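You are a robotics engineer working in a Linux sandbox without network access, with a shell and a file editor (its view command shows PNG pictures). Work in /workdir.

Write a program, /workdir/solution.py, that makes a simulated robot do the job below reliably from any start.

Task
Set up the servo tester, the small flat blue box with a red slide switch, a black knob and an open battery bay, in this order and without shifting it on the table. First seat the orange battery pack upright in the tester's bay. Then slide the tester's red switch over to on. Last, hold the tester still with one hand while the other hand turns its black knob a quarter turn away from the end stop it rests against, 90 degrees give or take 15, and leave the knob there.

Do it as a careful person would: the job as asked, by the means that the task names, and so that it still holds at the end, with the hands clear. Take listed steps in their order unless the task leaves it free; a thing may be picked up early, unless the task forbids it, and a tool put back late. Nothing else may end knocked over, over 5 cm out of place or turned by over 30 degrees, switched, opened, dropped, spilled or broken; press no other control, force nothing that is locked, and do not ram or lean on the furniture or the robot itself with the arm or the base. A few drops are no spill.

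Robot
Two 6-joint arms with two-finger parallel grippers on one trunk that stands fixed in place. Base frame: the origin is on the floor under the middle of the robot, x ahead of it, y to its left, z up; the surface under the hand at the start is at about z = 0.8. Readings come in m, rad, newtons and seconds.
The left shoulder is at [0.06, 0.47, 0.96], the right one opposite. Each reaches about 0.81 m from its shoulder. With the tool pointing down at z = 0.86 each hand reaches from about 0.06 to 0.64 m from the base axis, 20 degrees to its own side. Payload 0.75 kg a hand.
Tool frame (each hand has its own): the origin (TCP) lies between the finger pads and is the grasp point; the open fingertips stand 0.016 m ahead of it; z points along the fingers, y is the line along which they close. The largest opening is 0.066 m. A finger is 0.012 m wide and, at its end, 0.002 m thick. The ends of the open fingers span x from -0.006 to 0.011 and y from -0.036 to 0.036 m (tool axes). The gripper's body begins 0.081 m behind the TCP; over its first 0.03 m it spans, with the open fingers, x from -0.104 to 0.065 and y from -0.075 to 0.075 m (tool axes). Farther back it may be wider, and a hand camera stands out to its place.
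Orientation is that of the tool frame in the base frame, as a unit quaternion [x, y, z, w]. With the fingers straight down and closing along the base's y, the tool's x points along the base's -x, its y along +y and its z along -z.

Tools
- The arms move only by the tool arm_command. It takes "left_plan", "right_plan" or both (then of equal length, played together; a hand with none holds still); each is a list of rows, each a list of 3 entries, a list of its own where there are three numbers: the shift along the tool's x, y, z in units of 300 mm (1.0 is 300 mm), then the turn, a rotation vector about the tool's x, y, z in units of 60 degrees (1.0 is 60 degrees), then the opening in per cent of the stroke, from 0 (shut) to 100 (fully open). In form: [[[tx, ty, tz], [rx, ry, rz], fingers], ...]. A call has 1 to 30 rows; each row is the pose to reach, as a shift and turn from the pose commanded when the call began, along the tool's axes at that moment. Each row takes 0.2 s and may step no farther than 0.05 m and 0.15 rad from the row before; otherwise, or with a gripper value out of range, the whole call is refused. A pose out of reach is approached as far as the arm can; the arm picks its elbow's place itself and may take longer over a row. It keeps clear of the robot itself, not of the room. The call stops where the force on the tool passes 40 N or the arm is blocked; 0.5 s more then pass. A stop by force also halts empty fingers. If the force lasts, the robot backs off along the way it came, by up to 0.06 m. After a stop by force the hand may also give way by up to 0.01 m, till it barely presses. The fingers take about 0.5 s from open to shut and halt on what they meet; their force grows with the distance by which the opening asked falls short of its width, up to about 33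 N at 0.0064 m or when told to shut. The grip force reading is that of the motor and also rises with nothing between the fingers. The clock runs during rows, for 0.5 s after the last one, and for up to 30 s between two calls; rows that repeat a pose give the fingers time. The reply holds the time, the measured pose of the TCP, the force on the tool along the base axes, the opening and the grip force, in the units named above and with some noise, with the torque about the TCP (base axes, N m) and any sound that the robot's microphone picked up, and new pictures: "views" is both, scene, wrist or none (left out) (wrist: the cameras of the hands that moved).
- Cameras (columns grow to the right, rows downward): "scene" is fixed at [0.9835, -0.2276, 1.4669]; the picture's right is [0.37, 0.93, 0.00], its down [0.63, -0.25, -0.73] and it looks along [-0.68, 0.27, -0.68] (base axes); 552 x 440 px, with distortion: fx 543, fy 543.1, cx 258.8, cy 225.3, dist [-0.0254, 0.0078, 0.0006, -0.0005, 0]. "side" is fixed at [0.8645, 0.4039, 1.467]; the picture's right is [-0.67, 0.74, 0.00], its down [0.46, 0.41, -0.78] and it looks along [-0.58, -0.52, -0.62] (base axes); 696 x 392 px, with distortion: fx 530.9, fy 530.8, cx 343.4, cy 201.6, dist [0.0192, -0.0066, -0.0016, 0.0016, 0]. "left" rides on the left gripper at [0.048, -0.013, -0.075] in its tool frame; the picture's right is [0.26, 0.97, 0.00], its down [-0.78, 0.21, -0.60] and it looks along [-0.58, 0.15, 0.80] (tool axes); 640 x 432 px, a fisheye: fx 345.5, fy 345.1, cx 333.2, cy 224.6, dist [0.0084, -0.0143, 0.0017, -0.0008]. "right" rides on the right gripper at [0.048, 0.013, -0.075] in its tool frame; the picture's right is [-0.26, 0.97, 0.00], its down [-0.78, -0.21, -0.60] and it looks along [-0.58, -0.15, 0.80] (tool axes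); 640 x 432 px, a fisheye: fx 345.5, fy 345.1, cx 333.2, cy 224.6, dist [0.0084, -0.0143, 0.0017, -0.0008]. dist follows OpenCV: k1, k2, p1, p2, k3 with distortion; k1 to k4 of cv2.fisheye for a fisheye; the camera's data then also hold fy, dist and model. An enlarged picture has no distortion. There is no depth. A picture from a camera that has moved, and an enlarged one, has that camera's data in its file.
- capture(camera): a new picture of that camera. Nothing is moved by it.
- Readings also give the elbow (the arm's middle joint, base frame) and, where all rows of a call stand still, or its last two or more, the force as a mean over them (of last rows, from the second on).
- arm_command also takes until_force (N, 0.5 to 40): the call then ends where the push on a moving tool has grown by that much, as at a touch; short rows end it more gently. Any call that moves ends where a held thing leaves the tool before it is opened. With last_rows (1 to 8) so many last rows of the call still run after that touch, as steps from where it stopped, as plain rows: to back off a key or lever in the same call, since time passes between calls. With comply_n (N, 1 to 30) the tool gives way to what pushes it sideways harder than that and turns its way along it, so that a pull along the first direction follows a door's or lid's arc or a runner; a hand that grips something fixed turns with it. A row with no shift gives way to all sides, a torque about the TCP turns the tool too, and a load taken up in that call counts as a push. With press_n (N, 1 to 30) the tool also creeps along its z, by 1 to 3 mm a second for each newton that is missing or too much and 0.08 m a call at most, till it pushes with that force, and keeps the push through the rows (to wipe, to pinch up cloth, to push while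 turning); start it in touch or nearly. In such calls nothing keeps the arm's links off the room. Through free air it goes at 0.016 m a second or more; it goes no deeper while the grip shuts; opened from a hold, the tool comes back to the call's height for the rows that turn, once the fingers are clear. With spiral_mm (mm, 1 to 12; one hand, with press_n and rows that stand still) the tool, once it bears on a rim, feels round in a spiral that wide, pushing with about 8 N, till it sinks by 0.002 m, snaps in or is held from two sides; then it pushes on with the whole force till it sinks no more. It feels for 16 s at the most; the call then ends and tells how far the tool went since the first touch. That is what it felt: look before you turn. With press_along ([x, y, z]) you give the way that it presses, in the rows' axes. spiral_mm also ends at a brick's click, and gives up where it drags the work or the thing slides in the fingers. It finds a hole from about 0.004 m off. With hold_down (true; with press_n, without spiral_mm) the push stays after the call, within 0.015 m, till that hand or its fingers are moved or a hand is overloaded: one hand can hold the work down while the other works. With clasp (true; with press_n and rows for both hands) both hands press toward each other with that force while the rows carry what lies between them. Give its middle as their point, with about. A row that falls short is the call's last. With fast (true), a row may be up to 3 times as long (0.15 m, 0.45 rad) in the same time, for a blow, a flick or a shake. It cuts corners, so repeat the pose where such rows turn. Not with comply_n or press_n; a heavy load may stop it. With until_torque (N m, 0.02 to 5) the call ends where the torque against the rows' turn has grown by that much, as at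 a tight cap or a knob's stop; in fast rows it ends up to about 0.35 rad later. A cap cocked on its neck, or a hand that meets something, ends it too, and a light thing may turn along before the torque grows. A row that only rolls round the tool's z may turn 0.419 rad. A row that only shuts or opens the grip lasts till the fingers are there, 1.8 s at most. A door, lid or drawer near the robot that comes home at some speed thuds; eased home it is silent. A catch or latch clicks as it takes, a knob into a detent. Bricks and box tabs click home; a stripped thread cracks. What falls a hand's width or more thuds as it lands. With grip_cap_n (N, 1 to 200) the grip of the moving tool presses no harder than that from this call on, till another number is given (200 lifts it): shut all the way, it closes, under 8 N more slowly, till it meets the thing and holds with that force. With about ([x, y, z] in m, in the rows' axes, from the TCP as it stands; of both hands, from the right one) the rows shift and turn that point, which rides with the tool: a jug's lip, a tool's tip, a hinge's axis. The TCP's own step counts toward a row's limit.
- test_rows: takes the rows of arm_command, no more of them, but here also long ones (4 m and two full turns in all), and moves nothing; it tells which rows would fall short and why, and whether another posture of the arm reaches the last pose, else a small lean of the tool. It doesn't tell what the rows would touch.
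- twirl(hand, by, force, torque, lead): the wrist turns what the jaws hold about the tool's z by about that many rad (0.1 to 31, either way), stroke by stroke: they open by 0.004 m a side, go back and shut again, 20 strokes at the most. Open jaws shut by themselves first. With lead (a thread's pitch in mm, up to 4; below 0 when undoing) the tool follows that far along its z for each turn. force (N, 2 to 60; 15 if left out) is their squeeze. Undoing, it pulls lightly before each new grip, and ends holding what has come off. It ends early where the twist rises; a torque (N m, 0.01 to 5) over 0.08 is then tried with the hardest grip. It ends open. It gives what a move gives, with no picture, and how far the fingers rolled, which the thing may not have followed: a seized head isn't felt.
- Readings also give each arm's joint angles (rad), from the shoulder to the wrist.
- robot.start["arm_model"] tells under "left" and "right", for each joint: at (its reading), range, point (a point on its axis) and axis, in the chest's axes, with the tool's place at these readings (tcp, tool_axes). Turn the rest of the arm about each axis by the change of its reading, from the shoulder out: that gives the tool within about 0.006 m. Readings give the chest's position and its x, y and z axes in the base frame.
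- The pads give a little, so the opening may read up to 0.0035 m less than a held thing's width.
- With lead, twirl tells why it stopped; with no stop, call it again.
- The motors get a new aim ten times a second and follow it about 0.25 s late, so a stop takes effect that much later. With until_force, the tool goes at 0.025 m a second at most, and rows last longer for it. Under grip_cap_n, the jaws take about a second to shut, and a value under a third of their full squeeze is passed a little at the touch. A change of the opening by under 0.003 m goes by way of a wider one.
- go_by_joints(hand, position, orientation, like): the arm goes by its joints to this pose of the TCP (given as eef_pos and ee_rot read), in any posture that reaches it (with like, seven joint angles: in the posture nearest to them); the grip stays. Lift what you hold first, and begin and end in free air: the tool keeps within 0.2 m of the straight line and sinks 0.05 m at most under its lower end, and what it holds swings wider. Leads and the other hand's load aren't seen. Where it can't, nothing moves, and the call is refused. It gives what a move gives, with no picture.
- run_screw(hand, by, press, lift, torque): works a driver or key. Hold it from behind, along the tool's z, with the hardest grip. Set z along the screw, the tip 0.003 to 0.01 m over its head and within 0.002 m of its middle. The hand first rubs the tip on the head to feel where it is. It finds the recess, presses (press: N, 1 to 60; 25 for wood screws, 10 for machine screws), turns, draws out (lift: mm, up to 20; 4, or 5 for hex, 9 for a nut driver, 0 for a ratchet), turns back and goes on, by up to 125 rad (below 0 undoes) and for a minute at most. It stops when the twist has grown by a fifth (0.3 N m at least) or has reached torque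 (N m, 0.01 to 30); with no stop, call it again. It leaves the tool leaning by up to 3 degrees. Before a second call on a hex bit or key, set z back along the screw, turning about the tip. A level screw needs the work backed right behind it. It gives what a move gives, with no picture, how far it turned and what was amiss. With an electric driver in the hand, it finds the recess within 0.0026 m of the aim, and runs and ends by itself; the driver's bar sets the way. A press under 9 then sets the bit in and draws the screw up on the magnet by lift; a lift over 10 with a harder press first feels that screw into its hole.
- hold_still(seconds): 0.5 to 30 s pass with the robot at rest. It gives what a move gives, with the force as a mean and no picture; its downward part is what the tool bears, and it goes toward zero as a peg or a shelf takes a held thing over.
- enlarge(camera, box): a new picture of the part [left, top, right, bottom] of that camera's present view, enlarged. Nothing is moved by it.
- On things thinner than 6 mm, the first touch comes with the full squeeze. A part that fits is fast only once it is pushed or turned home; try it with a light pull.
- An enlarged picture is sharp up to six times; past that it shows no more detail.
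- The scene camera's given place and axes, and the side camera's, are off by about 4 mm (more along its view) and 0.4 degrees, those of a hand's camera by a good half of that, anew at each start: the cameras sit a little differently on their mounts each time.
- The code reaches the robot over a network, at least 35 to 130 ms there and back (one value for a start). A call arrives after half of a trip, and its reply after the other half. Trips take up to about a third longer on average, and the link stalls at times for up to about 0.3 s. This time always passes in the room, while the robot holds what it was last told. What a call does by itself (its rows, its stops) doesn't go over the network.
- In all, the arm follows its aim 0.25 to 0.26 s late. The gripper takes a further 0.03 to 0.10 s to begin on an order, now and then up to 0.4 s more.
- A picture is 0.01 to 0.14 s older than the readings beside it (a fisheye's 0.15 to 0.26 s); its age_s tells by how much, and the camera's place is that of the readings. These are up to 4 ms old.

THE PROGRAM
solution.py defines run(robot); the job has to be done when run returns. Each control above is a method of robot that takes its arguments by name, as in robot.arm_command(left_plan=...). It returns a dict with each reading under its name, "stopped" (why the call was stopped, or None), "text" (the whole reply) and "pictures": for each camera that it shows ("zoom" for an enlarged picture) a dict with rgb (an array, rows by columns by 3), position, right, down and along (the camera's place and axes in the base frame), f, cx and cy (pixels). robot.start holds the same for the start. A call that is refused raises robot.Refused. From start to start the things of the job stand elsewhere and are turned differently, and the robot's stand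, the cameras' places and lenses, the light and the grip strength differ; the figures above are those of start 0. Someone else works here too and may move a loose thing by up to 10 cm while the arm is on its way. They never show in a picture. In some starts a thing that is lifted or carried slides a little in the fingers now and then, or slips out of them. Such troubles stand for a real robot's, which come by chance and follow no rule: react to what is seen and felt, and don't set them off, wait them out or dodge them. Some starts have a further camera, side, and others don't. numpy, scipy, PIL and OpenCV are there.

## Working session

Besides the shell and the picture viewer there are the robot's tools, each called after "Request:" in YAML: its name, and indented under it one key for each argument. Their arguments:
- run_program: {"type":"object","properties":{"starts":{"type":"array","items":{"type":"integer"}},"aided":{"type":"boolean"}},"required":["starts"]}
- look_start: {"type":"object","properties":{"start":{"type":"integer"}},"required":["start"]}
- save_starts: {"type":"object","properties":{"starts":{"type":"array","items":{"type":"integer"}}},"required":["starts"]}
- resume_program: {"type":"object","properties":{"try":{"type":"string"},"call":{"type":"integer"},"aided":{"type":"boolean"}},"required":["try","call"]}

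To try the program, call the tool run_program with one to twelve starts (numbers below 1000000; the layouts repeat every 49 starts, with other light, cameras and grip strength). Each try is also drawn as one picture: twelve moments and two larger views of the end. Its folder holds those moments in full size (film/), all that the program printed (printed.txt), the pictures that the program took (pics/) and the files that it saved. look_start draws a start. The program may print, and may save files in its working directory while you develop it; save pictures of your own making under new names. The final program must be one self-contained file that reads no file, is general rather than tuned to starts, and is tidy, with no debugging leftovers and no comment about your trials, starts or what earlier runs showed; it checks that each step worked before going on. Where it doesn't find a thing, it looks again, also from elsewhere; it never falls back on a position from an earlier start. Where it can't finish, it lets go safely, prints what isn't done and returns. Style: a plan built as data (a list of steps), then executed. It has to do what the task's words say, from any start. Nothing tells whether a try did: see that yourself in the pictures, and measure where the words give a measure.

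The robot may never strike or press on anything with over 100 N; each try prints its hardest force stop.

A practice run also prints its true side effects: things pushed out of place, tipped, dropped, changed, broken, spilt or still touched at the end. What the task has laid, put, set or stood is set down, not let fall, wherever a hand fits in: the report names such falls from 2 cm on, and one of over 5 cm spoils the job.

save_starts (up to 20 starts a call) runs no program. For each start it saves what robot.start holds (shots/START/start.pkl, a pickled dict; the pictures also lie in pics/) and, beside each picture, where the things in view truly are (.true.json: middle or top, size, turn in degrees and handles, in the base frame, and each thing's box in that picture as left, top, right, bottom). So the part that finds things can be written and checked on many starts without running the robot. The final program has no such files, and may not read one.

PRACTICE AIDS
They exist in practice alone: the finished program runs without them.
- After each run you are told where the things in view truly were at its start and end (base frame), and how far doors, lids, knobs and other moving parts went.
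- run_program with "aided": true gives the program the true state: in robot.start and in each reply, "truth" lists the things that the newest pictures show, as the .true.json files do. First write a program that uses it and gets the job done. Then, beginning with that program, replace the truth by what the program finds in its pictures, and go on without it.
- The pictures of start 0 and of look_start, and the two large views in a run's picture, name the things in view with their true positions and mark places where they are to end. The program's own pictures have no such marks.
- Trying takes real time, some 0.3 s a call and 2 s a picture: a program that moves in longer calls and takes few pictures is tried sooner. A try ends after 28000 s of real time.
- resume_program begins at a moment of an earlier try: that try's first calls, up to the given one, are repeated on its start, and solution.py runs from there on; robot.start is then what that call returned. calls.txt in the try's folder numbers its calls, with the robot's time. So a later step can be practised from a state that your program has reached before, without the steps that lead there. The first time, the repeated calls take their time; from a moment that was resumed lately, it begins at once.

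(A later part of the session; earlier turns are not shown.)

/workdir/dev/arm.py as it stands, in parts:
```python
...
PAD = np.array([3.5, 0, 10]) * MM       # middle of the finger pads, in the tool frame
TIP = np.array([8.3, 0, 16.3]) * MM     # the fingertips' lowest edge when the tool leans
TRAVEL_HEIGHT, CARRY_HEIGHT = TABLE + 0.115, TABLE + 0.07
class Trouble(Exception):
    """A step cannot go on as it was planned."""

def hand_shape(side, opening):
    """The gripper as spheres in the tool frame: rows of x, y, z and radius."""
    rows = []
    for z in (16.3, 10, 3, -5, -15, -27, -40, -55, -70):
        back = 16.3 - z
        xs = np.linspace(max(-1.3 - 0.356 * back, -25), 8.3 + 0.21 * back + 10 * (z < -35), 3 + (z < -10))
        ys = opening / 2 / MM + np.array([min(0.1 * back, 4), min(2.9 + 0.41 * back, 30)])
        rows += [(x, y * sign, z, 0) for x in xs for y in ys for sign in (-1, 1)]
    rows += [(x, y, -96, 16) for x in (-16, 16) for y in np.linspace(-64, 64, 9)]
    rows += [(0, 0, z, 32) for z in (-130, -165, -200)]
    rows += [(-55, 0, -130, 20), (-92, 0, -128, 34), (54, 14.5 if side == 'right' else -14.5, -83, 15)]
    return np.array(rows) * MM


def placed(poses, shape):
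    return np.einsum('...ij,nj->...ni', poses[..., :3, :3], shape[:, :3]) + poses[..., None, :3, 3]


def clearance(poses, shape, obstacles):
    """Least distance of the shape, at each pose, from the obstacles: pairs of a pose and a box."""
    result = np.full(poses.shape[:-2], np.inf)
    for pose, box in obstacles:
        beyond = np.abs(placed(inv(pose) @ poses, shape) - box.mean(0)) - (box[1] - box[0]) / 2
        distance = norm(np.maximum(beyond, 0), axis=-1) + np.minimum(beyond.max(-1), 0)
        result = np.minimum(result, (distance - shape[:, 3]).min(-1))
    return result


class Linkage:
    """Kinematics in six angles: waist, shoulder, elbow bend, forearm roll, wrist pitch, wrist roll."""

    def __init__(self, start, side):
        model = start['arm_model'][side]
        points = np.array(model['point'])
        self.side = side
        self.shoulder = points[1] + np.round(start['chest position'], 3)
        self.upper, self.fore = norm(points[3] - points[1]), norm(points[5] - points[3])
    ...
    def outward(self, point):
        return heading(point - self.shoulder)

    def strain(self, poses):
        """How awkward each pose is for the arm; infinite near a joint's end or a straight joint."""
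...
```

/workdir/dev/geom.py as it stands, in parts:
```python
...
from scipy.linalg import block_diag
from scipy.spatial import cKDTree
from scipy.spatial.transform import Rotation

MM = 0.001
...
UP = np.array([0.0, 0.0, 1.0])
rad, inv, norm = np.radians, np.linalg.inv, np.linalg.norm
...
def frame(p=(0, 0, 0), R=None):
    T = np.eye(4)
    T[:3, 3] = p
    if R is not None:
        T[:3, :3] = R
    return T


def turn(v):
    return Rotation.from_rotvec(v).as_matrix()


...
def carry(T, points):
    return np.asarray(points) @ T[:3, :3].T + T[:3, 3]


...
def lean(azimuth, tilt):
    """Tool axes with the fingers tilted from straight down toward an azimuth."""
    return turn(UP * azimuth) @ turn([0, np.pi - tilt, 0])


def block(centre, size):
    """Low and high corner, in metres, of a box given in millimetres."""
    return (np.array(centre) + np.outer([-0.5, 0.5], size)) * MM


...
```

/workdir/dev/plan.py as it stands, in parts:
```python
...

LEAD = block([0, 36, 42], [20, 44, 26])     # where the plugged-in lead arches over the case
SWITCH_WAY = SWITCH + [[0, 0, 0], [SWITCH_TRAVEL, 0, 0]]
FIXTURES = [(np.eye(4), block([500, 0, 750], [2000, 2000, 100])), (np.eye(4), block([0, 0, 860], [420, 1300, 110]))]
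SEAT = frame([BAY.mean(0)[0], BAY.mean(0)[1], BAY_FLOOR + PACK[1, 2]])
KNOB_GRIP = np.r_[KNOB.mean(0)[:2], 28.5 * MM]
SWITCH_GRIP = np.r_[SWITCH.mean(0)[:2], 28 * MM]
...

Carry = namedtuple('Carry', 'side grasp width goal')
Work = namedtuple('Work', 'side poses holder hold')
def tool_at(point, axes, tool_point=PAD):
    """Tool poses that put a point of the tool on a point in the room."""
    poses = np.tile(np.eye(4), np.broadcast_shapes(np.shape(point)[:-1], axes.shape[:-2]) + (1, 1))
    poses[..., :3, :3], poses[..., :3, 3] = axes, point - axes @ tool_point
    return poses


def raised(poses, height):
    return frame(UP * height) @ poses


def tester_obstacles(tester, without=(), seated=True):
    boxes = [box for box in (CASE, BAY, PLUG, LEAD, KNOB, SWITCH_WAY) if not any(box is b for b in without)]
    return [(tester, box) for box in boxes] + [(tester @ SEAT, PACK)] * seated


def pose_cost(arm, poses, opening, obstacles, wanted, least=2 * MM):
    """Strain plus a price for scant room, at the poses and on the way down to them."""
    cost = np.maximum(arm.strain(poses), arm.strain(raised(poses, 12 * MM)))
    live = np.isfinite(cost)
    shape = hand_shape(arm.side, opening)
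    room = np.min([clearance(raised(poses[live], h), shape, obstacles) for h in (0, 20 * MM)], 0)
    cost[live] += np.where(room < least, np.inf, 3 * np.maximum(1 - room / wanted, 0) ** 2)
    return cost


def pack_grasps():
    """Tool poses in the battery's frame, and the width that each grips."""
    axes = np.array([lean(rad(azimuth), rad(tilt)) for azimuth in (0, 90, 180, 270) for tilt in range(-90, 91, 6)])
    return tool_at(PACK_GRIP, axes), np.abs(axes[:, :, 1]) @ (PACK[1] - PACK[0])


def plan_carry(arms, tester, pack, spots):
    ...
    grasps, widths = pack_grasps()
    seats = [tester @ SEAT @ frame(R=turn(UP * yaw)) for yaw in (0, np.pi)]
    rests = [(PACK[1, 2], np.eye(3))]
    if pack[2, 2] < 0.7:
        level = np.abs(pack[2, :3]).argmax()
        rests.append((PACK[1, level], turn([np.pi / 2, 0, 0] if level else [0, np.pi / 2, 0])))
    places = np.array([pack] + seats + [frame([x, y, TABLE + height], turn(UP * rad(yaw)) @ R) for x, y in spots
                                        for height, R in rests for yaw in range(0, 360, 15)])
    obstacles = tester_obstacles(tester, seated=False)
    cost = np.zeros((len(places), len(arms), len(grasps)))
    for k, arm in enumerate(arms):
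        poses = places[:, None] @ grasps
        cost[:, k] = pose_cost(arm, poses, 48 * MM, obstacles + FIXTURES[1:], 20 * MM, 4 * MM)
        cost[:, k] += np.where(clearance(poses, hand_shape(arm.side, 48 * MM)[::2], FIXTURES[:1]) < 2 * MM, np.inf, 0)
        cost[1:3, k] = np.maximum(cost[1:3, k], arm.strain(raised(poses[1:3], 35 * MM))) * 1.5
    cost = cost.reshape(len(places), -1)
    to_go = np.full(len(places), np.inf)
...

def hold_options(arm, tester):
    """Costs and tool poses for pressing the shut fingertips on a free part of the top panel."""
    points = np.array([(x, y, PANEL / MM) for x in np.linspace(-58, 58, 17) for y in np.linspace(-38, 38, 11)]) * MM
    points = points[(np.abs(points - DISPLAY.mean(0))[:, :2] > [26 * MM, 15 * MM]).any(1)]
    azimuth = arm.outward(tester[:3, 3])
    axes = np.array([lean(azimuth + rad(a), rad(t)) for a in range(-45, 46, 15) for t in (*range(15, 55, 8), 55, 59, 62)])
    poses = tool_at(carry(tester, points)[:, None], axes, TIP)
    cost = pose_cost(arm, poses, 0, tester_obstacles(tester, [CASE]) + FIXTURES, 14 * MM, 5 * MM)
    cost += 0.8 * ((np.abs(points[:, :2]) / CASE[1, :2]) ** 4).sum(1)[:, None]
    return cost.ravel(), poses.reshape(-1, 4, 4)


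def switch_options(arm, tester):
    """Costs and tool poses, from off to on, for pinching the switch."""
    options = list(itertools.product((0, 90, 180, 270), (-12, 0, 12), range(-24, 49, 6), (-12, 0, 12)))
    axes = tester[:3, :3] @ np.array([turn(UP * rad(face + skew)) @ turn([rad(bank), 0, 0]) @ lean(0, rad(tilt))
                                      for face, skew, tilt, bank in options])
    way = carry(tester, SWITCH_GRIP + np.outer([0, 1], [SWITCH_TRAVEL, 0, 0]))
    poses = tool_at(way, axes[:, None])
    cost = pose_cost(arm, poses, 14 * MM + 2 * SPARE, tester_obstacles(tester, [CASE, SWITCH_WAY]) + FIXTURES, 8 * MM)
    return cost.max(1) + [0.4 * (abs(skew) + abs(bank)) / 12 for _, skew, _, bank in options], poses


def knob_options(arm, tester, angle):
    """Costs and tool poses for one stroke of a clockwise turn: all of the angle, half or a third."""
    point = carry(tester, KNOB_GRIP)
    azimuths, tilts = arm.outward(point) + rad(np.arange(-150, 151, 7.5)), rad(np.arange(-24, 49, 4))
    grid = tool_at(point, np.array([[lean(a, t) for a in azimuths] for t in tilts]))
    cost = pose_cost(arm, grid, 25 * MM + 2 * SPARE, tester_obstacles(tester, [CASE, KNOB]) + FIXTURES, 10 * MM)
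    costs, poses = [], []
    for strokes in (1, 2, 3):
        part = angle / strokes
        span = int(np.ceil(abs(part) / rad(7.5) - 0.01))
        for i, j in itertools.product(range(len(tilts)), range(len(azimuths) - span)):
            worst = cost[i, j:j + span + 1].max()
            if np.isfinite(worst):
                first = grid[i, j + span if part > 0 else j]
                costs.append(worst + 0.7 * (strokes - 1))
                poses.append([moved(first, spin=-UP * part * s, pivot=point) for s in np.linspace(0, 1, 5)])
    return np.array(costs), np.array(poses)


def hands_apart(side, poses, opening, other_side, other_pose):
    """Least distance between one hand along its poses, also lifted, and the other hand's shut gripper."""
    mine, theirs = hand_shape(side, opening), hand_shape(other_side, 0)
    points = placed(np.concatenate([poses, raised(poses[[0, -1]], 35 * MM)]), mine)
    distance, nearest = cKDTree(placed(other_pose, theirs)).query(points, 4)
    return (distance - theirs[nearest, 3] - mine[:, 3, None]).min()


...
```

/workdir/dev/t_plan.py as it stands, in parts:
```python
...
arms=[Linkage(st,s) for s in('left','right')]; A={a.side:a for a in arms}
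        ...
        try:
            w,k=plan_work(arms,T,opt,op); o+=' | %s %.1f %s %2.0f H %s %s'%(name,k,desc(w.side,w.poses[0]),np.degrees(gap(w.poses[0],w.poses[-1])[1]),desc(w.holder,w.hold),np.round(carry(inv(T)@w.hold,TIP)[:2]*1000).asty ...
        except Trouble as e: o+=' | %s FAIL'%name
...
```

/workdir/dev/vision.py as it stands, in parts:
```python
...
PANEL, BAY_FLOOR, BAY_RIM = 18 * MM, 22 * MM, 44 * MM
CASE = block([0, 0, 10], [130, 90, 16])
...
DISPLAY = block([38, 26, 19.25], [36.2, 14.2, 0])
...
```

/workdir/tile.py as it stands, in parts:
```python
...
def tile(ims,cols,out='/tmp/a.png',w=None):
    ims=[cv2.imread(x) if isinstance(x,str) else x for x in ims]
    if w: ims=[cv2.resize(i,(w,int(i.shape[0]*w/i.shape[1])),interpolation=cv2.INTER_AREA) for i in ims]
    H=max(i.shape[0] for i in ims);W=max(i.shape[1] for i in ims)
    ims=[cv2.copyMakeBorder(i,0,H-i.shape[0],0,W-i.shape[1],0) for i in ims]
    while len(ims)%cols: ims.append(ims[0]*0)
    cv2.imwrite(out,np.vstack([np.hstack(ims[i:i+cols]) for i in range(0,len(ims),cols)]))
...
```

```bash
cd /workdir/dev; python3 - <<'E'
s=open('arm.py').read()
a=s.index('def hand_shape'); b=s.index('class Linkage')
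s=s[:a]+'''def hand_shape(side, opening):
    """The gripper as spheres in the tool frame: rows of x, y, z and radius."""
    rows = []
    for z in (14.4, 9, 3, -5, -15, -28, -44, -64):
        back = 16.3 - z
        half = min(1.45 + 0.205 * back, 15)
        xs = np.linspace(max(-1.3 - 0.356 * back, -25) + half, 8.3 + 0.21 * back - half, 2 + (z > 5))
        rows += [(x, sign * (opening / 2 / MM + half), z, 1.2 * half) for x in xs for sign in (-1, 1)]
    rows += [(x, y, -95, 17) for x in (-14, 14) for y in np.linspace(-64, 64, 7)]
    rows += [(0, 0, z, 32) for z in (-130, -165, -200)]
    rows += [(-50, 0, -128, 20), (-90, 0, -120, 31), (54, 14.5 if side == 'right' else -14.5, -83, 15)]
    return np.array(rows) * MM


def placed(poses, shape):
    return shape[:, :3] @ np.swapaxes(poses[..., :3, :3], -1, -2) + poses[..., None, :3, 3]


def clearance(poses, shape, obstacles):
    """Least distance of the shape, at each pose, from the obstacles: pairs of a pose and a box."""
    result = np.full(poses.shape[:-2], np.inf)
    for pose, box in obstacles:
        beyond = np.abs(placed(inv(pose) @ poses, shape) - box.mean(0)) - (box[1] - box[0]) / 2
        distance = np.sqrt((np.maximum(beyond, 0) ** 2) @ np.ones(3))
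        result = np.minimum(result, (distance - shape[:, 3]).min(-1))
    return result


def separation(path, shape, poses, other_shape):
    """Least distance between one shape along its path and another shape at each of its poses."""
    swept = placed(np.asarray(path), shape).reshape(-1, 3)
    distance = cdist(placed(poses, other_shape).reshape(-1, 3), swept) - np.tile(shape[:, 3], len(path))
    return (distance.min(1).reshape(poses.shape[:-2] + (-1,)) - other_shape[:, 3]).min(-1)


'''+s[b:]
s=s.replace("TIP = np.array([8.3, 0, 16.3]) * MM     # the fingertips' lowest edge when the tool leans","TIP = np.array([3.5, 0, 16.3]) * MM     # middle of the shut fingertips")
open('arm.py','w').write(s)
g=open('geom.py').read()
g=g.replace("from scipy.spatial import cKDTree\n","from scipy.spatial.distance import cdist\n")
open('geom.py','w').write(g)
p=open('plan.py').read()
p=p.replace("LEAD = block([0, 36, 42], [20, 44, 26]) ","LEAD = block([0, 36, 36], [20, 44, 38]) ")
a=p.index('def pose_cost'); b=p.index('def pack_grasps')
p=p[:a]+'''def vantage(poses):
    """The poses drawn back to where the hand's camera overlooks what the fingers are to touch."""
    return raised(poses, 30 * MM) @ frame([0, 0, -60 * MM])


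def pose_cost(arm, poses, opening, obstacles, wanted, least=2 * MM):
    """Strain at the poses and just above them, plus a price for scant room."""
    cost = np.maximum(arm.strain(poses), arm.strain(raised(poses, HOVER)))
    live = np.isfinite(cost)
    room = clearance(poses[live], hand_shape(arm.side, opening), obstacles)
    cost[live] += np.where(room < least, np.inf, 3 * np.maximum(1 - room / wanted, 0) ** 2)
    return cost


'''+p[b:]
p=p.replace("Carry = namedtuple","HOVER = 20 * MM\n\nCarry = namedtuple").replace("to grip\n\nHOVER","to grip\nHOVER")
a=p.index('def hold_options'); b=p.index('def switch_options')
p=p[:a]+'''def hold_options(arm, tester):
    """Costs and tool poses for pressing the shut fingertips on a free part of the top panel."""
    points = np.array([(x, y, PANEL / MM) for x in np.linspace(-56, 56, 11) for y in np.linspace(-36, 36, 7)]) * MM
    obstacles = tester_obstacles(tester, [CASE])
    free = clearance(tool_at(carry(tester, points), np.eye(3), np.zeros(3)), np.zeros((1, 4)),
                     obstacles + [(tester, DISPLAY)])
    points = points[free > 8 * MM]
    azimuth = arm.outward(tester[:3, 3])
    options = list(itertools.product(range(-60, 61, 20), (20, 30, 40, 48, 55, 61), (-80, -40, 0, 40, 80)))
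    axes = np.array([lean(azimuth + rad(a), rad(tilt)) @ turn(UP * rad(roll)) for a, tilt, roll in options])
    poses = tool_at(carry(tester, points + UP * 3 * MM)[:, None], axes, TIP)
    cost = pose_cost(arm, poses, 0, obstacles + FIXTURES, 14 * MM, 5 * MM)
    live = np.isfinite(cost)
    cost[live] += np.where(clearance(poses[live], hand_shape(arm.side, 0)[12:], [(tester, CASE)]) < MM, np.inf, 0)
    cost += 0.8 * ((np.abs(points[:, :2]) / CASE[1, :2]) ** 4).sum(1)[:, None]
    cost += [0.3 * (a / 60) ** 2 + 0.3 * (roll / 80) ** 2 for a, _, roll in options]
    return cost.ravel(), poses.reshape(-1, 4, 4)


'''+p[b:]
a=p.index('def hands_apart')
p=p[:a]+'''def distinct(costs, poses, count):
    """Indices of the cheapest finite options, leaving out those much like a cheaper one."""
    chosen = []
    for k in np.argsort(costs)[:np.isfinite(costs).sum()]:
        if len(chosen) < count and all(np.abs(poses[k] - poses[j]).max() > 0.2 for j in chosen):
            chosen.append(k)
    return chosen


def plan_work(arms, tester, options, opening):
    """The easiest pairing of one hand at work with the other hand holding the tester down."""
    best = np.inf, None
    for arm, other in (arms, arms[::-1]):
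        work_cost, works = options(arm)
        if not np.isfinite(work_cost).any():
            continue
        hold_cost, holds = hold_options(other, tester)
        shape, other_shape = hand_shape(arm.side, opening), hand_shape(other.side, 0)
        for k in distinct(work_cost, works, 30):
            ends = works[k][[0, -1]]
            path = np.concatenate([works[k], raised(ends, HOVER), vantage(ends[:1])])
            for batch in np.array_split(np.argsort(hold_cost), 60):
                batch = batch[work_cost[k] + hold_cost[batch] < best[0]]
                if len(batch):
                    batch = batch[separation(path[[0, len(works[k]) - 1]], shape[-20:], holds[batch], other_shape[-20:]) > APART]
                if len(batch):
                    apart = separation(path, shape, holds[batch], other_shape)
                    cost = work_cost[k] + hold_cost[batch] + 4 * np.maximum(1 - apart / (3 * APART), 0) ** 2
                    cost[apart < APART] = np.inf
                    if cost.min() < best[0]:
                        best = cost.min(), Work(arm.side, works[k], other.side, holds[batch[cost.argmin()]])
    if best[1] is None:
        raise Trouble('the two hands cannot both reach the tester')
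    return best[1], best[0]
'''
p=p.replace("HOVER = 20 * MM\n","HOVER = 20 * MM\nAPART = 12 * MM                             # least room between the two hands\n")
open('plan.py','w').write(p)
t=open('t_plan.py').read()
t=t.replace("np.round(carry(inv(T)@w.hold,TIP)[:2]*1000).astype(int))","str(np.round(carry(inv(T)@w.hold,TIP)[:2]*1000).astype(int))+' ap%.0f'%(1000*separation(w.poses,hand_shape(w.side,op),w.hold,hand_shape(w.holder,0))))")
open('t_plan.py','w').write(t)
E
(timeout 550 python3 t_plan.py $(seq 0 19) > /tmp/p1.txt 2>&1 &) ; timeout 550 python3 t_plan.py $(seq 20 39) > /tmp/p2.txt 2>&1; sleep 10; cat /tmp/p1.txt /tmp/p2.txt
```

```text
0 carry 2.8 l t54 b1.69 s0.70 > l t54 b0.78 s1.11 | sw FAIL | knob FAIL 1s
1 carry 1.7 l t36 b1.98 s0.39 > l t36 b0.79 s1.02 | sw 4.8 l t49 b0.68 s1.22  0 H r t61 b0.94 s1.17 [56  0] ap25 | knob FAIL 0s
2 carry 2.2 l t 6 b1.35 s0.68 via [0.36 0.  ] > r t 6 b1.05 s0.80 | sw 2.4 r t 0 b0.76 s1.06  0 H l t48 b0.80 s1.16 [56  0] ap44 | knob 6.8 l t48 b0.47 s1.32 30 H r t30 b0.87 s1.05 [  0 -36] ap24 1s
3 carry 2.1 l t42 b1.38 s0.77 > l t42 b0.76 s1.06 | sw 2.1 l t30 b0.89 s1.04  0 H r t40 b1.64 s0.69 [56  0] ap49 | knob 4.6 r t32 b1.44 s0.75 90 H l t40 b0.94 s1.06 [-11 -36] ap16 1s
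4 carry 1.4 l t36 b0.75 s1.08 > l t36 b0.93 s0.94 | sw 3.0 r t13 b0.76 s1.07  0 H l t30 b1.34 s0.80 [56  0] ap31 | knob 5.5 l t28 b1.17 s0.88 45 H r t40 b0.50 s1.28 [  0 -36] ap17 0s
5 carry 0.4 l t12 b1.42 s0.64 > l t12 b0.84 s0.93 | sw 2.1 r t18 b0.93 s0.99  0 H l t48 b0.91 s1.11 [56  0] ap38 | knob 5.3 r t32 b0.81 s1.08 30 H l t40 b0.81 s1.12 [56  0] ap14 0s
6 carry 0.2 l t 6 b1.47 s0.61 > l t 6 b0.89 s0.89 | sw 1.9 l t 6 b1.16 s0.84  0 H r t48 b1.40 s0.86 [56  0] ap40 | knob 3.4 r t24 b0.82 s1.06 45 H l t48 b1.73 s0.69 [-11 -36] ap31 1s
/workdir/dev/t_plan.py:7: RuntimeWarning: invalid value encountered in arccos
  q=A[side].joints(T); return '%s t%2.0f b%.2f s%.2f'%(side[0],np.degrees(np.arccos(-T[2,2])),q[2],q[1])
7 carry 2.5 l tnan b1.00 s0.88 via [0.36 0.06] > r t24 b0.90 s0.92 | sw 2.5 l t48 b0.89 s1.11  0 H r t30 b1.49 s0.72 [56  0] ap37 | knob 4.0 r t 0 b1.04 s0.91 45 H l t61 b0.91 s1.18 [-11 -36] ap14 1s
8 carry 0.3 l t18 b1.26 s0.75 > l t18 b1.00 s0.85 | sw 2.3 l t12 b1.05 s0.91  0 H r t40 b1.63 s0.70 [56  0] ap31 | knob 4.1 r t32 b1.17 s0.90 45 H l t40 b1.29 s0.87 [  0 -36] ap18 1s
9 carry 1.9 l t42 b1.28 s0.83 > l t42 b0.80 s1.04 | sw 3.0 l t32 b0.87 s1.06  0 H r t40 b1.42 s0.81 [56  0] ap43 | knob 3.3 r t20 b0.92 s1.00 45 H l t55 b0.73 s1.23 [-11 -36] ap27 1s
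10 carry 2.5 l t 0 b1.59 s0.53 via [0.36 0.06] > r t24 b0.94 s0.90 | sw FAIL | knob FAIL 1s
11 carry 3.0 l t 6 b1.00 s0.88 via [0.36 0.06] > r t30 b0.89 s0.94 | sw FAIL | knob FAIL 1s
12 carry 0.2 l t 6 b1.84 s0.37 > l t 6 b0.88 s0.90 | sw 1.9 l t 6 b1.17 s0.84  0 H r t40 b1.19 s0.93 [56  0] ap40 | knob 3.9 r t36 b1.00 s1.00 30 H l t48 b1.75 s0.69 [-11 -36] ap34 0s
13 carry 2.5 l t 6 b1.20 s0.77 via [0.36 0.  ] > r t18 b0.86 s0.93 | sw FAIL | knob 7.7 r t12 b0.49 s1.20 30 H l t61 b0.68 s1.29 [ 56 -36] ap16 1s
14 carry 0.9 l t30 b1.47 s0.66 > l t30 b0.86 s0.96 | sw 2.9 l t22 b0.89 s1.01  0 H r t48 b0.90 s1.11 [ 56 -36] ap44 | knob 6.0 r t48 b0.64 s1.23 30 H l t55 b1.33 s0.94 [-11 -36] ap23 1s
15 carry 2.5 l t 6 b1.90 s0.33 via [0.36 0.  ] > r t18 b0.89 s0.91 | sw FAIL | knob FAIL 1s
16 carry 1.8 l t30 b1.81 s0.46 > l t30 b0.72 s1.03 | sw 2.8 l t32 b1.07 s0.95  0 H r t40 b1.60 s0.71 [56  0] ap47 | knob 3.0 r t24 b1.14 s0.89 45 H l t48 b0.88 s1.12 [-11 -36] ap26 1s
17 carry 1.4 r t36 b0.72 s1.09 > r t36 b1.43 s0.66 | sw FAIL | knob FAIL 1s
18 carry 0.5 l t24 b1.10 s0.85 > l t24 b0.88 s0.93 | sw 3.8 l t43 b0.90 s1.08  0 H r t48 b0.99 s1.07 [ 56 -36] ap32 | knob FAIL 0s
19 carry 1.0 l t30 b1.66 s0.55 > l t30 b0.82 s0.98 | sw 4.0 l t43 b0.78 s1.14  0 H r t61 b0.89 s1.19 [56  0] ap32 | knob FAIL 0s
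20 carry 1.0 r t30 b1.07 s0.89 > r t30 b0.82 s0.98 | sw FAIL | knob 5.0 r t24 b0.92 s1.01 45 H l t55 b0.55 s1.32 [-11 -36] ap29 1s
21 carry 1.4 l t30 b1.67 s0.55 > l t30 b0.77 s1.00 | sw 3.3 l t27 b0.95 s1.00  0 H r t48 b0.85 s1.14 [ 56 -12] ap38 | knob 5.7 r t48 b0.68 s1.21 30 H l t48 b1.15 s0.99 [-11 -36] ap23 1s
22 carry 0.3 l t18 b0.96 s0.91 > l t18 b1.25 s0.71 | sw 2.6 l t 0 b0.92 s0.97  0 H r t55 b0.82 s1.19 [ 56 -36] ap38 | knob FAIL 0s
23 carry 2.3 l t42 b1.95 s0.45 > l t42 b0.69 s1.09 | sw 2.3 l t30 b0.81 s1.08  0 H r t48 b0.76 s1.18 [56  0] ap47 | knob 5.1 r t48 b0.54 s1.28 45 H l t40 b0.86 s1.09 [-11 -36] ap22 1s
24 carry 3.5 l t 0 b1.27 s0.72 via [0.36 0.12] > r t42 b0.88 s0.99 | sw 2.3 l t42 b0.87 s1.09  0 H r t30 b1.27 s0.84 [56  0] ap42 | knob 3.3 r t32 b1.06 s0.95 45 H l t48 b1.01 s1.06 [-11 -36] ap29 1s
25 carry 1.1 l t36 b1.13 s0.88 > l t36 b0.91 s0.95 | sw 2.8 l t32 b0.98 s1.00  0 H r t40 b1.73 s0.65 [56  0] ap43 | knob 3.1 r t20 b1.34 s0.77 45 H l t48 b0.79 s1.17 [-11 -36] ap28 1s
26 carry 0.4 l t12 b1.59 s0.54 > l t12 b0.85 s0.92 | sw 2.4 r t36 b0.92 s1.04  0 H l t40 b0.78 s1.13 [56  0] ap37 | knob 5.6 r t40 b0.71 s1.16 30 H l t40 b0.78 s1.13 [56  0] ap14 0s
27 carry 2.5 l t24 b0.95 s0.94 via [0.36 0.  ] > r t12 b0.96 s0.86 | sw 2.4 l t42 b0.86 s1.10  0 H r t30 b1.71 s0.60 [56  0] ap50 | knob 3.9 r t 8 b1.35 s0.74 90 H l t61 b0.85 s1.21 [-11 -36] ap19 1s
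28 carry 1.3 r t36 b0.87 s1.02 > r t36 b1.12 s0.84 | sw FAIL | knob FAIL 1s
29 carry 0.8 r t24 b0.79 s1.02 > r t24 b0.91 s0.91 | sw 3.7 r t12 b0.64 s1.13  0 H l t61 b0.86 s1.20 [ 56 -36] ap41 | knob 4.5 r t 4 b0.86 s1.01 45 H l t55 b0.79 s1.20 [ 56 -36] ap18 1s
30 carry 1.3 l t30 b0.82 s1.03 > l t30 b0.81 s0.99 | sw 2.4 l t22 b0.91 s1.00  0 H r t40 b1.66 s0.68 [56  0] ap41 | knob 3.3 r t16 b1.29 s0.79 45 H l t48 b1.26 s0.93 [-11 -36] ap28 1s
31 carry 0.2 l t12 b1.39 s0.66 > l t12 b0.97 s0.86 | sw 2.9 l t12 b1.04 s0.92  0 H r t55 b0.84 s1.18 [ 56 -36] ap31 | knob FAIL 0s
32 carry 2.9 r t48 b0.89 s1.07 > r t48 b0.68 s1.14 | sw FAIL | knob FAIL 0s
33 carry 0.3 l t18 b0.98 s0.90 > l t18 b0.96 s0.87 | sw 2.1 l t18 b0.96 s0.97  0 H r t48 b1.54 s0.79 [56  0] ap31 | knob 3.1 r t24 b1.02 s0.95 45 H l t48 b1.32 s0.90 [-11 -36] ap25 1s
34 carry 0.5 l t18 b0.82 s0.99 > l t18 b1.03 s0.83 | sw 2.2 r t30 b1.30 s0.82  0 H l t40 b0.86 s1.09 [56  0] ap30 | knob 5.5 r t28 b1.04 s0.95 30 H l t48 b0.96 s1.08 [56  0] ap16 0s
35 carry 2.2 l t 6 b1.34 s0.68 via [0.36 0.  ] > r t 6 b1.27 s0.68 | sw 1.8 r t 0 b1.08 s0.89  0 H l t40 b0.87 s1.09 [56  0] ap32 | knob 4.8 l t48 b0.78 s1.16 30 H r t30 b1.10 s0.93 [  0 -36] ap26 1s
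36 carry 1.1 r t30 b0.76 s1.05 > r t30 b1.15 s0.80 | sw FAIL | knob FAIL 1s
37 carry 2.1 l t48 b1.94 s0.51 > l t48 b0.86 s1.04 | sw FAIL | knob FAIL 1s
38 carry 2.1 l t 6 b1.01 s0.87 via [0.36 0.  ] > r t 6 b1.15 s0.75 | sw 2.4 l t36 b0.80 s1.11  0 H r t30 b1.92 s0.49 [56  0] ap43 | knob 4.1 r t 4 b1.52 s0.64 90 H l t61 b0.93 s1.17 [-11 -36] ap16 1s
39 carry 1.2 r t30 b0.76 s1.05 > r t30 b1.35 s0.69 | sw 2.5 r t 0 b1.00 s0.93  0 H l t55 b0.80 s1.20 [ 56 -36] ap42 | knob 4.3 r t 4 b1.36 s0.73 45 H l t55 b0.80 s1.20 [ 56 -36] ap17 1s
```

```bash
cd /workdir/dev; python3 - <<'E'
p=open('plan.py').read()
a=p.index('def tester_obstacles'); b=p.index('def vantage')
p=p[:a]+'''def tester_obstacles(tester, *boxes):
    return [(tester, box) for box in (BAY, PLUG, LEAD, *boxes)]


'''+p[b:]
p=p.replace("KNOB_GRIP =","SEATED = PACK + SEAT[:3, 3]\nKNOB_GRIP =")
p=p.replace("SWITCH_WAY = SWITCH +","SWITCH_ON = SWITCH + [SWITCH_TRAVEL, 0, 0]\nSWITCH_WAY = SWITCH +")
p=p.replace("tester_obstacles(tester, seated=False)","tester_obstacles(tester, CASE, KNOB, SWITCH)")
p=p.replace("tester_obstacles(tester, [CASE, SWITCH_WAY])","tester_obstacles(tester, SEATED, KNOB)")
p=p.replace("tester_obstacles(tester, [CASE, KNOB])","tester_obstacles(tester, SEATED, SWITCH_ON)")
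a=p.index('def hold_options'); b=p.index('def switch_options')
p=p[:a]+'''def hold_options(arm, tester):
    """Costs and tool poses for pressing the shut fingertips on a free part of the top panel."""
    points = np.array([(x, y, PANEL / MM) for x in np.linspace(-58, 58, 15) for y in np.linspace(-39, 39, 12)]) * MM
    obstacles = tester_obstacles(tester, SEATED, KNOB, SWITCH_ON)
    spots, dot = tool_at(carry(tester, points), np.eye(3), np.zeros(3)), np.zeros((1, 4))
    price = 0.3 * ((points[:, :2] / CASE[1, :2]) ** 4).sum(1) + (clearance(spots, dot, [(tester, DISPLAY)]) < 4 * MM)
    free = clearance(spots, dot, obstacles) > 8 * MM
    azimuth = arm.outward(tester[:3, 3])
    options = list(itertools.product(range(-60, 61, 15), (20, 30, 40, 48, 54, 60), (-80, -40, -20, 0, 20, 40, 80)))
    axes = np.array([lean(azimuth + rad(a), rad(tilt)) @ turn(UP * rad(roll)) for a, tilt, roll in options])
    poses = tool_at(spots[free, None, :3, 3] + UP * 3 * MM, axes, TIP)
    cost = pose_cost(arm, poses, 0, obstacles + FIXTURES, 10 * MM, 3 * MM)
    live = np.isfinite(cost)
    cost[live] += np.where(clearance(poses[live], hand_shape(arm.side, 0)[12:], [(tester, CASE)]) < MM, np.inf, 0)
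    cost += price[free, None] + [0.3 * (a / 60) ** 2 + 0.3 * (roll / 80) ** 2 for a, _, roll in options]
    return cost.ravel(), poses.reshape(-1, 4, 4)


'''+p[b:]
p=p.replace("np.array_split(np.argsort(hold_cost), 60)","np.array_split(np.argsort(hold_cost), 200)")
open('plan.py','w').write(p)
t=open('t_plan.py').read()
t=t.replace("np.arccos(-T[2,2])","np.arccos(min(1,-T[2,2]))")
open('t_plan.py','w').write(t)
E
export OMP_NUM_THREADS=1 OPENBLAS_NUM_THREADS=1; (timeout 550 python3 t_plan.py $(seq 0 19) > /tmp/p1.txt 2>&1 &) ; timeout 550 python3 t_plan.py $(seq 20 39) > /tmp/p2.txt 2>&1; sleep 20; cat /tmp/p1.txt /tmp/p2.txt | sed 's/carry[^|]*|//'
```

```text
0  sw 3.0 r t27 b0.93 s1.01  0 H l t60 b0.74 s1.26 [50 39] ap68 | knob FAIL 1s
1  sw 3.0 l t49 b0.68 s1.22  0 H r t48 b1.26 s0.93 [33 39] ap41 | knob 2.0 l t24 b1.00 s0.96 45 H r t40 b0.82 s1.11 [-58 -39] ap38 1s
2  sw 1.3 r t 0 b0.76 s1.06  0 H l t40 b0.81 s1.12 [50 39] ap54 | knob 3.0 r t 8 b0.70 s1.09 45 H l t60 b0.98 s1.14 [58 39] ap32 2s
3  sw 0.9 l t30 b0.89 s1.04  0 H r t30 b1.41 s0.77 [25 39] ap37 | knob 1.4 r t12 b1.26 s0.79 90 H l t48 b1.18 s0.97 [-58 -39] ap34 2s
4  sw 1.9 r t13 b0.76 s1.07  0 H l t30 b1.40 s0.77 [58 11] ap36 | knob 1.6 l t28 b1.17 s0.88 45 H r t30 b1.12 s0.92 [-58 -25] ap35 2s
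5  sw 0.9 r t36 b1.15 s0.92  0 H l t20 b0.87 s1.02 [50 39] ap38 | knob 2.2 r t36 b0.71 s1.15 45 H l t30 b1.00 s0.99 [50 39] ap32 2s
6  sw 1.0 l t12 b1.25 s0.80  0 H r t30 b0.97 s1.00 [50 39] ap36 | knob 1.2 r t12 b0.90 s0.99 90 H l t48 b1.78 s0.67 [-58 -18] ap35 3s
7  sw 1.3 l t48 b0.89 s1.11  0 H r t20 b1.28 s0.80 [41 39] ap41 | knob 1.2 r t12 b1.23 s0.81 90 H l t48 b1.04 s1.04 [-58 -18] ap33 2s
8  sw 1.4 l t13 b1.06 s0.91  0 H r t40 b1.53 s0.75 [50 11] ap37 | knob 1.4 r t24 b1.31 s0.80 90 H l t40 b1.54 s0.74 [-58 -25] ap45 2s
9  sw 1.9 l t32 b0.87 s1.06  0 H r t20 b1.11 s0.89 [50 39] ap30 | knob 1.2 r t20 b1.04 s0.93 90 H l t40 b1.03 s1.01 [-58 -25] ap40 2s
10  sw 3.2 r t18 b0.94 s0.98  0 H l t60 b0.54 s1.35 [50 39] ap52 | knob 5.0 r t32 b0.59 s1.20 45 H l t60 b0.54 s1.35 [50 39] ap39 1s
11  sw FAIL | knob 7.2 r t 8 b0.49 s1.20 30 H l t60 b0.88 s1.19 [ 58 -39] ap12 1s
12  sw 0.7 l t12 b1.30 s0.78  0 H r t30 b1.17 s0.90 [33 39] ap44 | knob 1.7 l t24 b1.64 s0.61 90 H r t54 b1.37 s0.91 [33 39] ap31 2s
13  sw FAIL | knob 6.2 r t12 b0.59 s1.15 30 H l t60 b0.76 s1.24 [ 58 -39] ap14 1s
14  sw 1.8 l t22 b0.89 s1.01  0 H r t40 b0.95 s1.05 [ 58 -39] ap29 | knob 2.1 r t40 b0.83 s1.10 45 H l t40 b1.31 s0.87 [-58 -25] ap40 2s
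15  sw FAIL | knob 3.5 l t40 b0.75 s1.14 45 H r t54 b0.75 s1.22 [-58 -39] ap71 1s
16  sw 1.7 l t32 b1.07 s0.95  0 H r t20 b1.15 s0.87 [41 39] ap35 | knob 1.2 r t24 b1.21 s0.85 90 H l t40 b1.19 s0.93 [-58 -25] ap35 2s
17  sw FAIL | knob FAIL 1s
18  sw 2.4 r t30 b0.88 s1.04  0 H l t48 b0.63 s1.25 [58 39] ap47 | knob 3.4 r t40 b0.80 s1.12 45 H l t48 b0.63 s1.25 [58 39] ap42 1s
19  sw 2.5 l t43 b0.78 s1.14  0 H r t40 b1.06 s0.99 [50 39] ap32 | knob 1.8 l t32 b1.27 s0.85 90 H r t40 b0.77 s1.14 [-58 -39] ap53 1s
20  sw FAIL | knob 1.7 r t 4 b0.93 s0.97 90 H l t54 b0.75 s1.22 [-58 -32] ap36 1s
21  sw 2.1 l t27 b0.95 s1.00  0 H r t40 b0.99 s1.03 [ 58 -25] ap34 | knob 2.0 r t32 b0.83 s1.08 45 H l t40 b1.22 s0.91 [-58 -25] ap39 2s
22  sw 1.4 l t 0 b0.92 s0.97  0 H r t48 b0.89 s1.12 [ 58 -32] ap29 | knob 2.7 r t40 b0.79 s1.13 45 H l t40 b0.83 s1.11 [58 39] ap38 2s
23  sw 1.4 l t30 b0.81 s1.08  0 H r t40 b0.69 s1.18 [58  4] ap35 | knob 3.2 r t48 b0.54 s1.28 45 H l t30 b0.84 s1.06 [-58 -32] ap41 1s
24  sw 1.1 l t42 b0.87 s1.09  0 H r t20 b0.88 s1.02 [33 39] ap38 | knob 1.9 r t32 b1.12 s0.92 90 H l t54 b0.95 s1.12 [-58 -39] ap32 2s
25  sw 1.7 l t32 b0.98 s1.00  0 H r t20 b1.49 s0.69 [50 39] ap30 | knob 1.2 r t20 b1.43 s0.72 90 H l t40 b1.17 s0.94 [-58 -25] ap36 2s
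26  sw 1.1 r t36 b0.92 s1.04  0 H l t20 b0.81 s1.05 [50 39] ap30 | knob 2.9 r t44 b0.58 s1.24 45 H l t30 b0.94 s1.01 [50 39] ap34 2s
27  sw 1.0 l t42 b0.86 s1.10  0 H r t20 b1.56 s0.65 [33 39] ap40 | knob 1.5 r t12 b1.44 s0.70 90 H l t54 b0.89 s1.15 [-58 -32] ap33 2s
28  sw 2.3 r t12 b0.86 s1.01  0 H l t48 b0.67 s1.22 [58 39] ap69 | knob FAIL 1s
29  sw 2.8 r t12 b0.68 s1.10  0 H l t54 b0.84 s1.17 [ 58 -39] ap34 | knob 3.2 r t 4 b0.86 s1.01 45 H l t54 b0.85 s1.17 [ 58 -39] ap21 1s
30  sw 1.3 l t22 b0.93 s1.00  0 H r t20 b1.26 s0.82 [50 39] ap33 | knob 1.1 r t20 b1.34 s0.77 90 H l t40 b1.26 s0.89 [-58 -18] ap33 2s
31  sw 2.0 l t12 b1.04 s0.92  0 H r t48 b0.80 s1.16 [ 58 -39] ap28 | knob 4.0 r t48 b0.60 s1.26 45 H l t48 b0.72 s1.20 [58 39] ap43 1s
32  sw FAIL | knob 3.3 l t40 b0.88 s1.08 45 H r t40 b0.81 s1.12 [-58 -39] ap51 1s
33  sw 1.2 l t18 b0.96 s0.97  0 H r t40 b1.19 s0.93 [50 11] ap36 | knob 1.2 r t24 b1.09 s0.91 90 H l t40 b1.56 s0.73 [-58 -25] ap36 3s
34  sw 1.0 r t30 b1.30 s0.82  0 H l t30 b1.08 s0.94 [58 39] ap35 | knob 2.1 r t28 b0.84 s1.06 45 H l t40 b0.98 s1.03 [50 39] ap34 2s
35  sw 0.8 r t 0 b1.08 s0.89  0 H l t40 b0.90 s1.08 [50 11] ap40 | knob 1.9 r t 4 b0.77 s1.05 90 H l t60 b1.09 s1.09 [41 39] ap29 2s
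36  sw 2.5 r t18 b1.24 s0.82  0 H l t54 b0.62 s1.28 [58 39] ap30 | knob 2.2 r t24 b0.87 s1.03 45 H l t54 b0.86 s1.16 [-58 -18] ap39 1s
37  sw 3.4 r t36 b0.95 s1.03  0 H l t54 b0.58 s1.30 [58 39] ap65 | knob 4.1 r t40 b0.75 s1.15 30 H l t60 b0.98 s1.14 [-58 -18] ap24 1s
38  sw 1.0 l t36 b0.80 s1.11  0 H r t20 b1.79 s0.52 [33 39] ap35 | knob 1.5 r t12 b1.66 s0.57 90 H l t54 b0.97 s1.11 [-58 -32] ap33 2s
39  sw 1.4 r t 0 b1.00 s0.93  0 H l t48 b0.76 s1.18 [ 58 -39] ap44 | knob 3.4 r t 4 b1.36 s0.73 45 H l t60 b0.96 s1.15 [ 58 -39] ap21 1s
```

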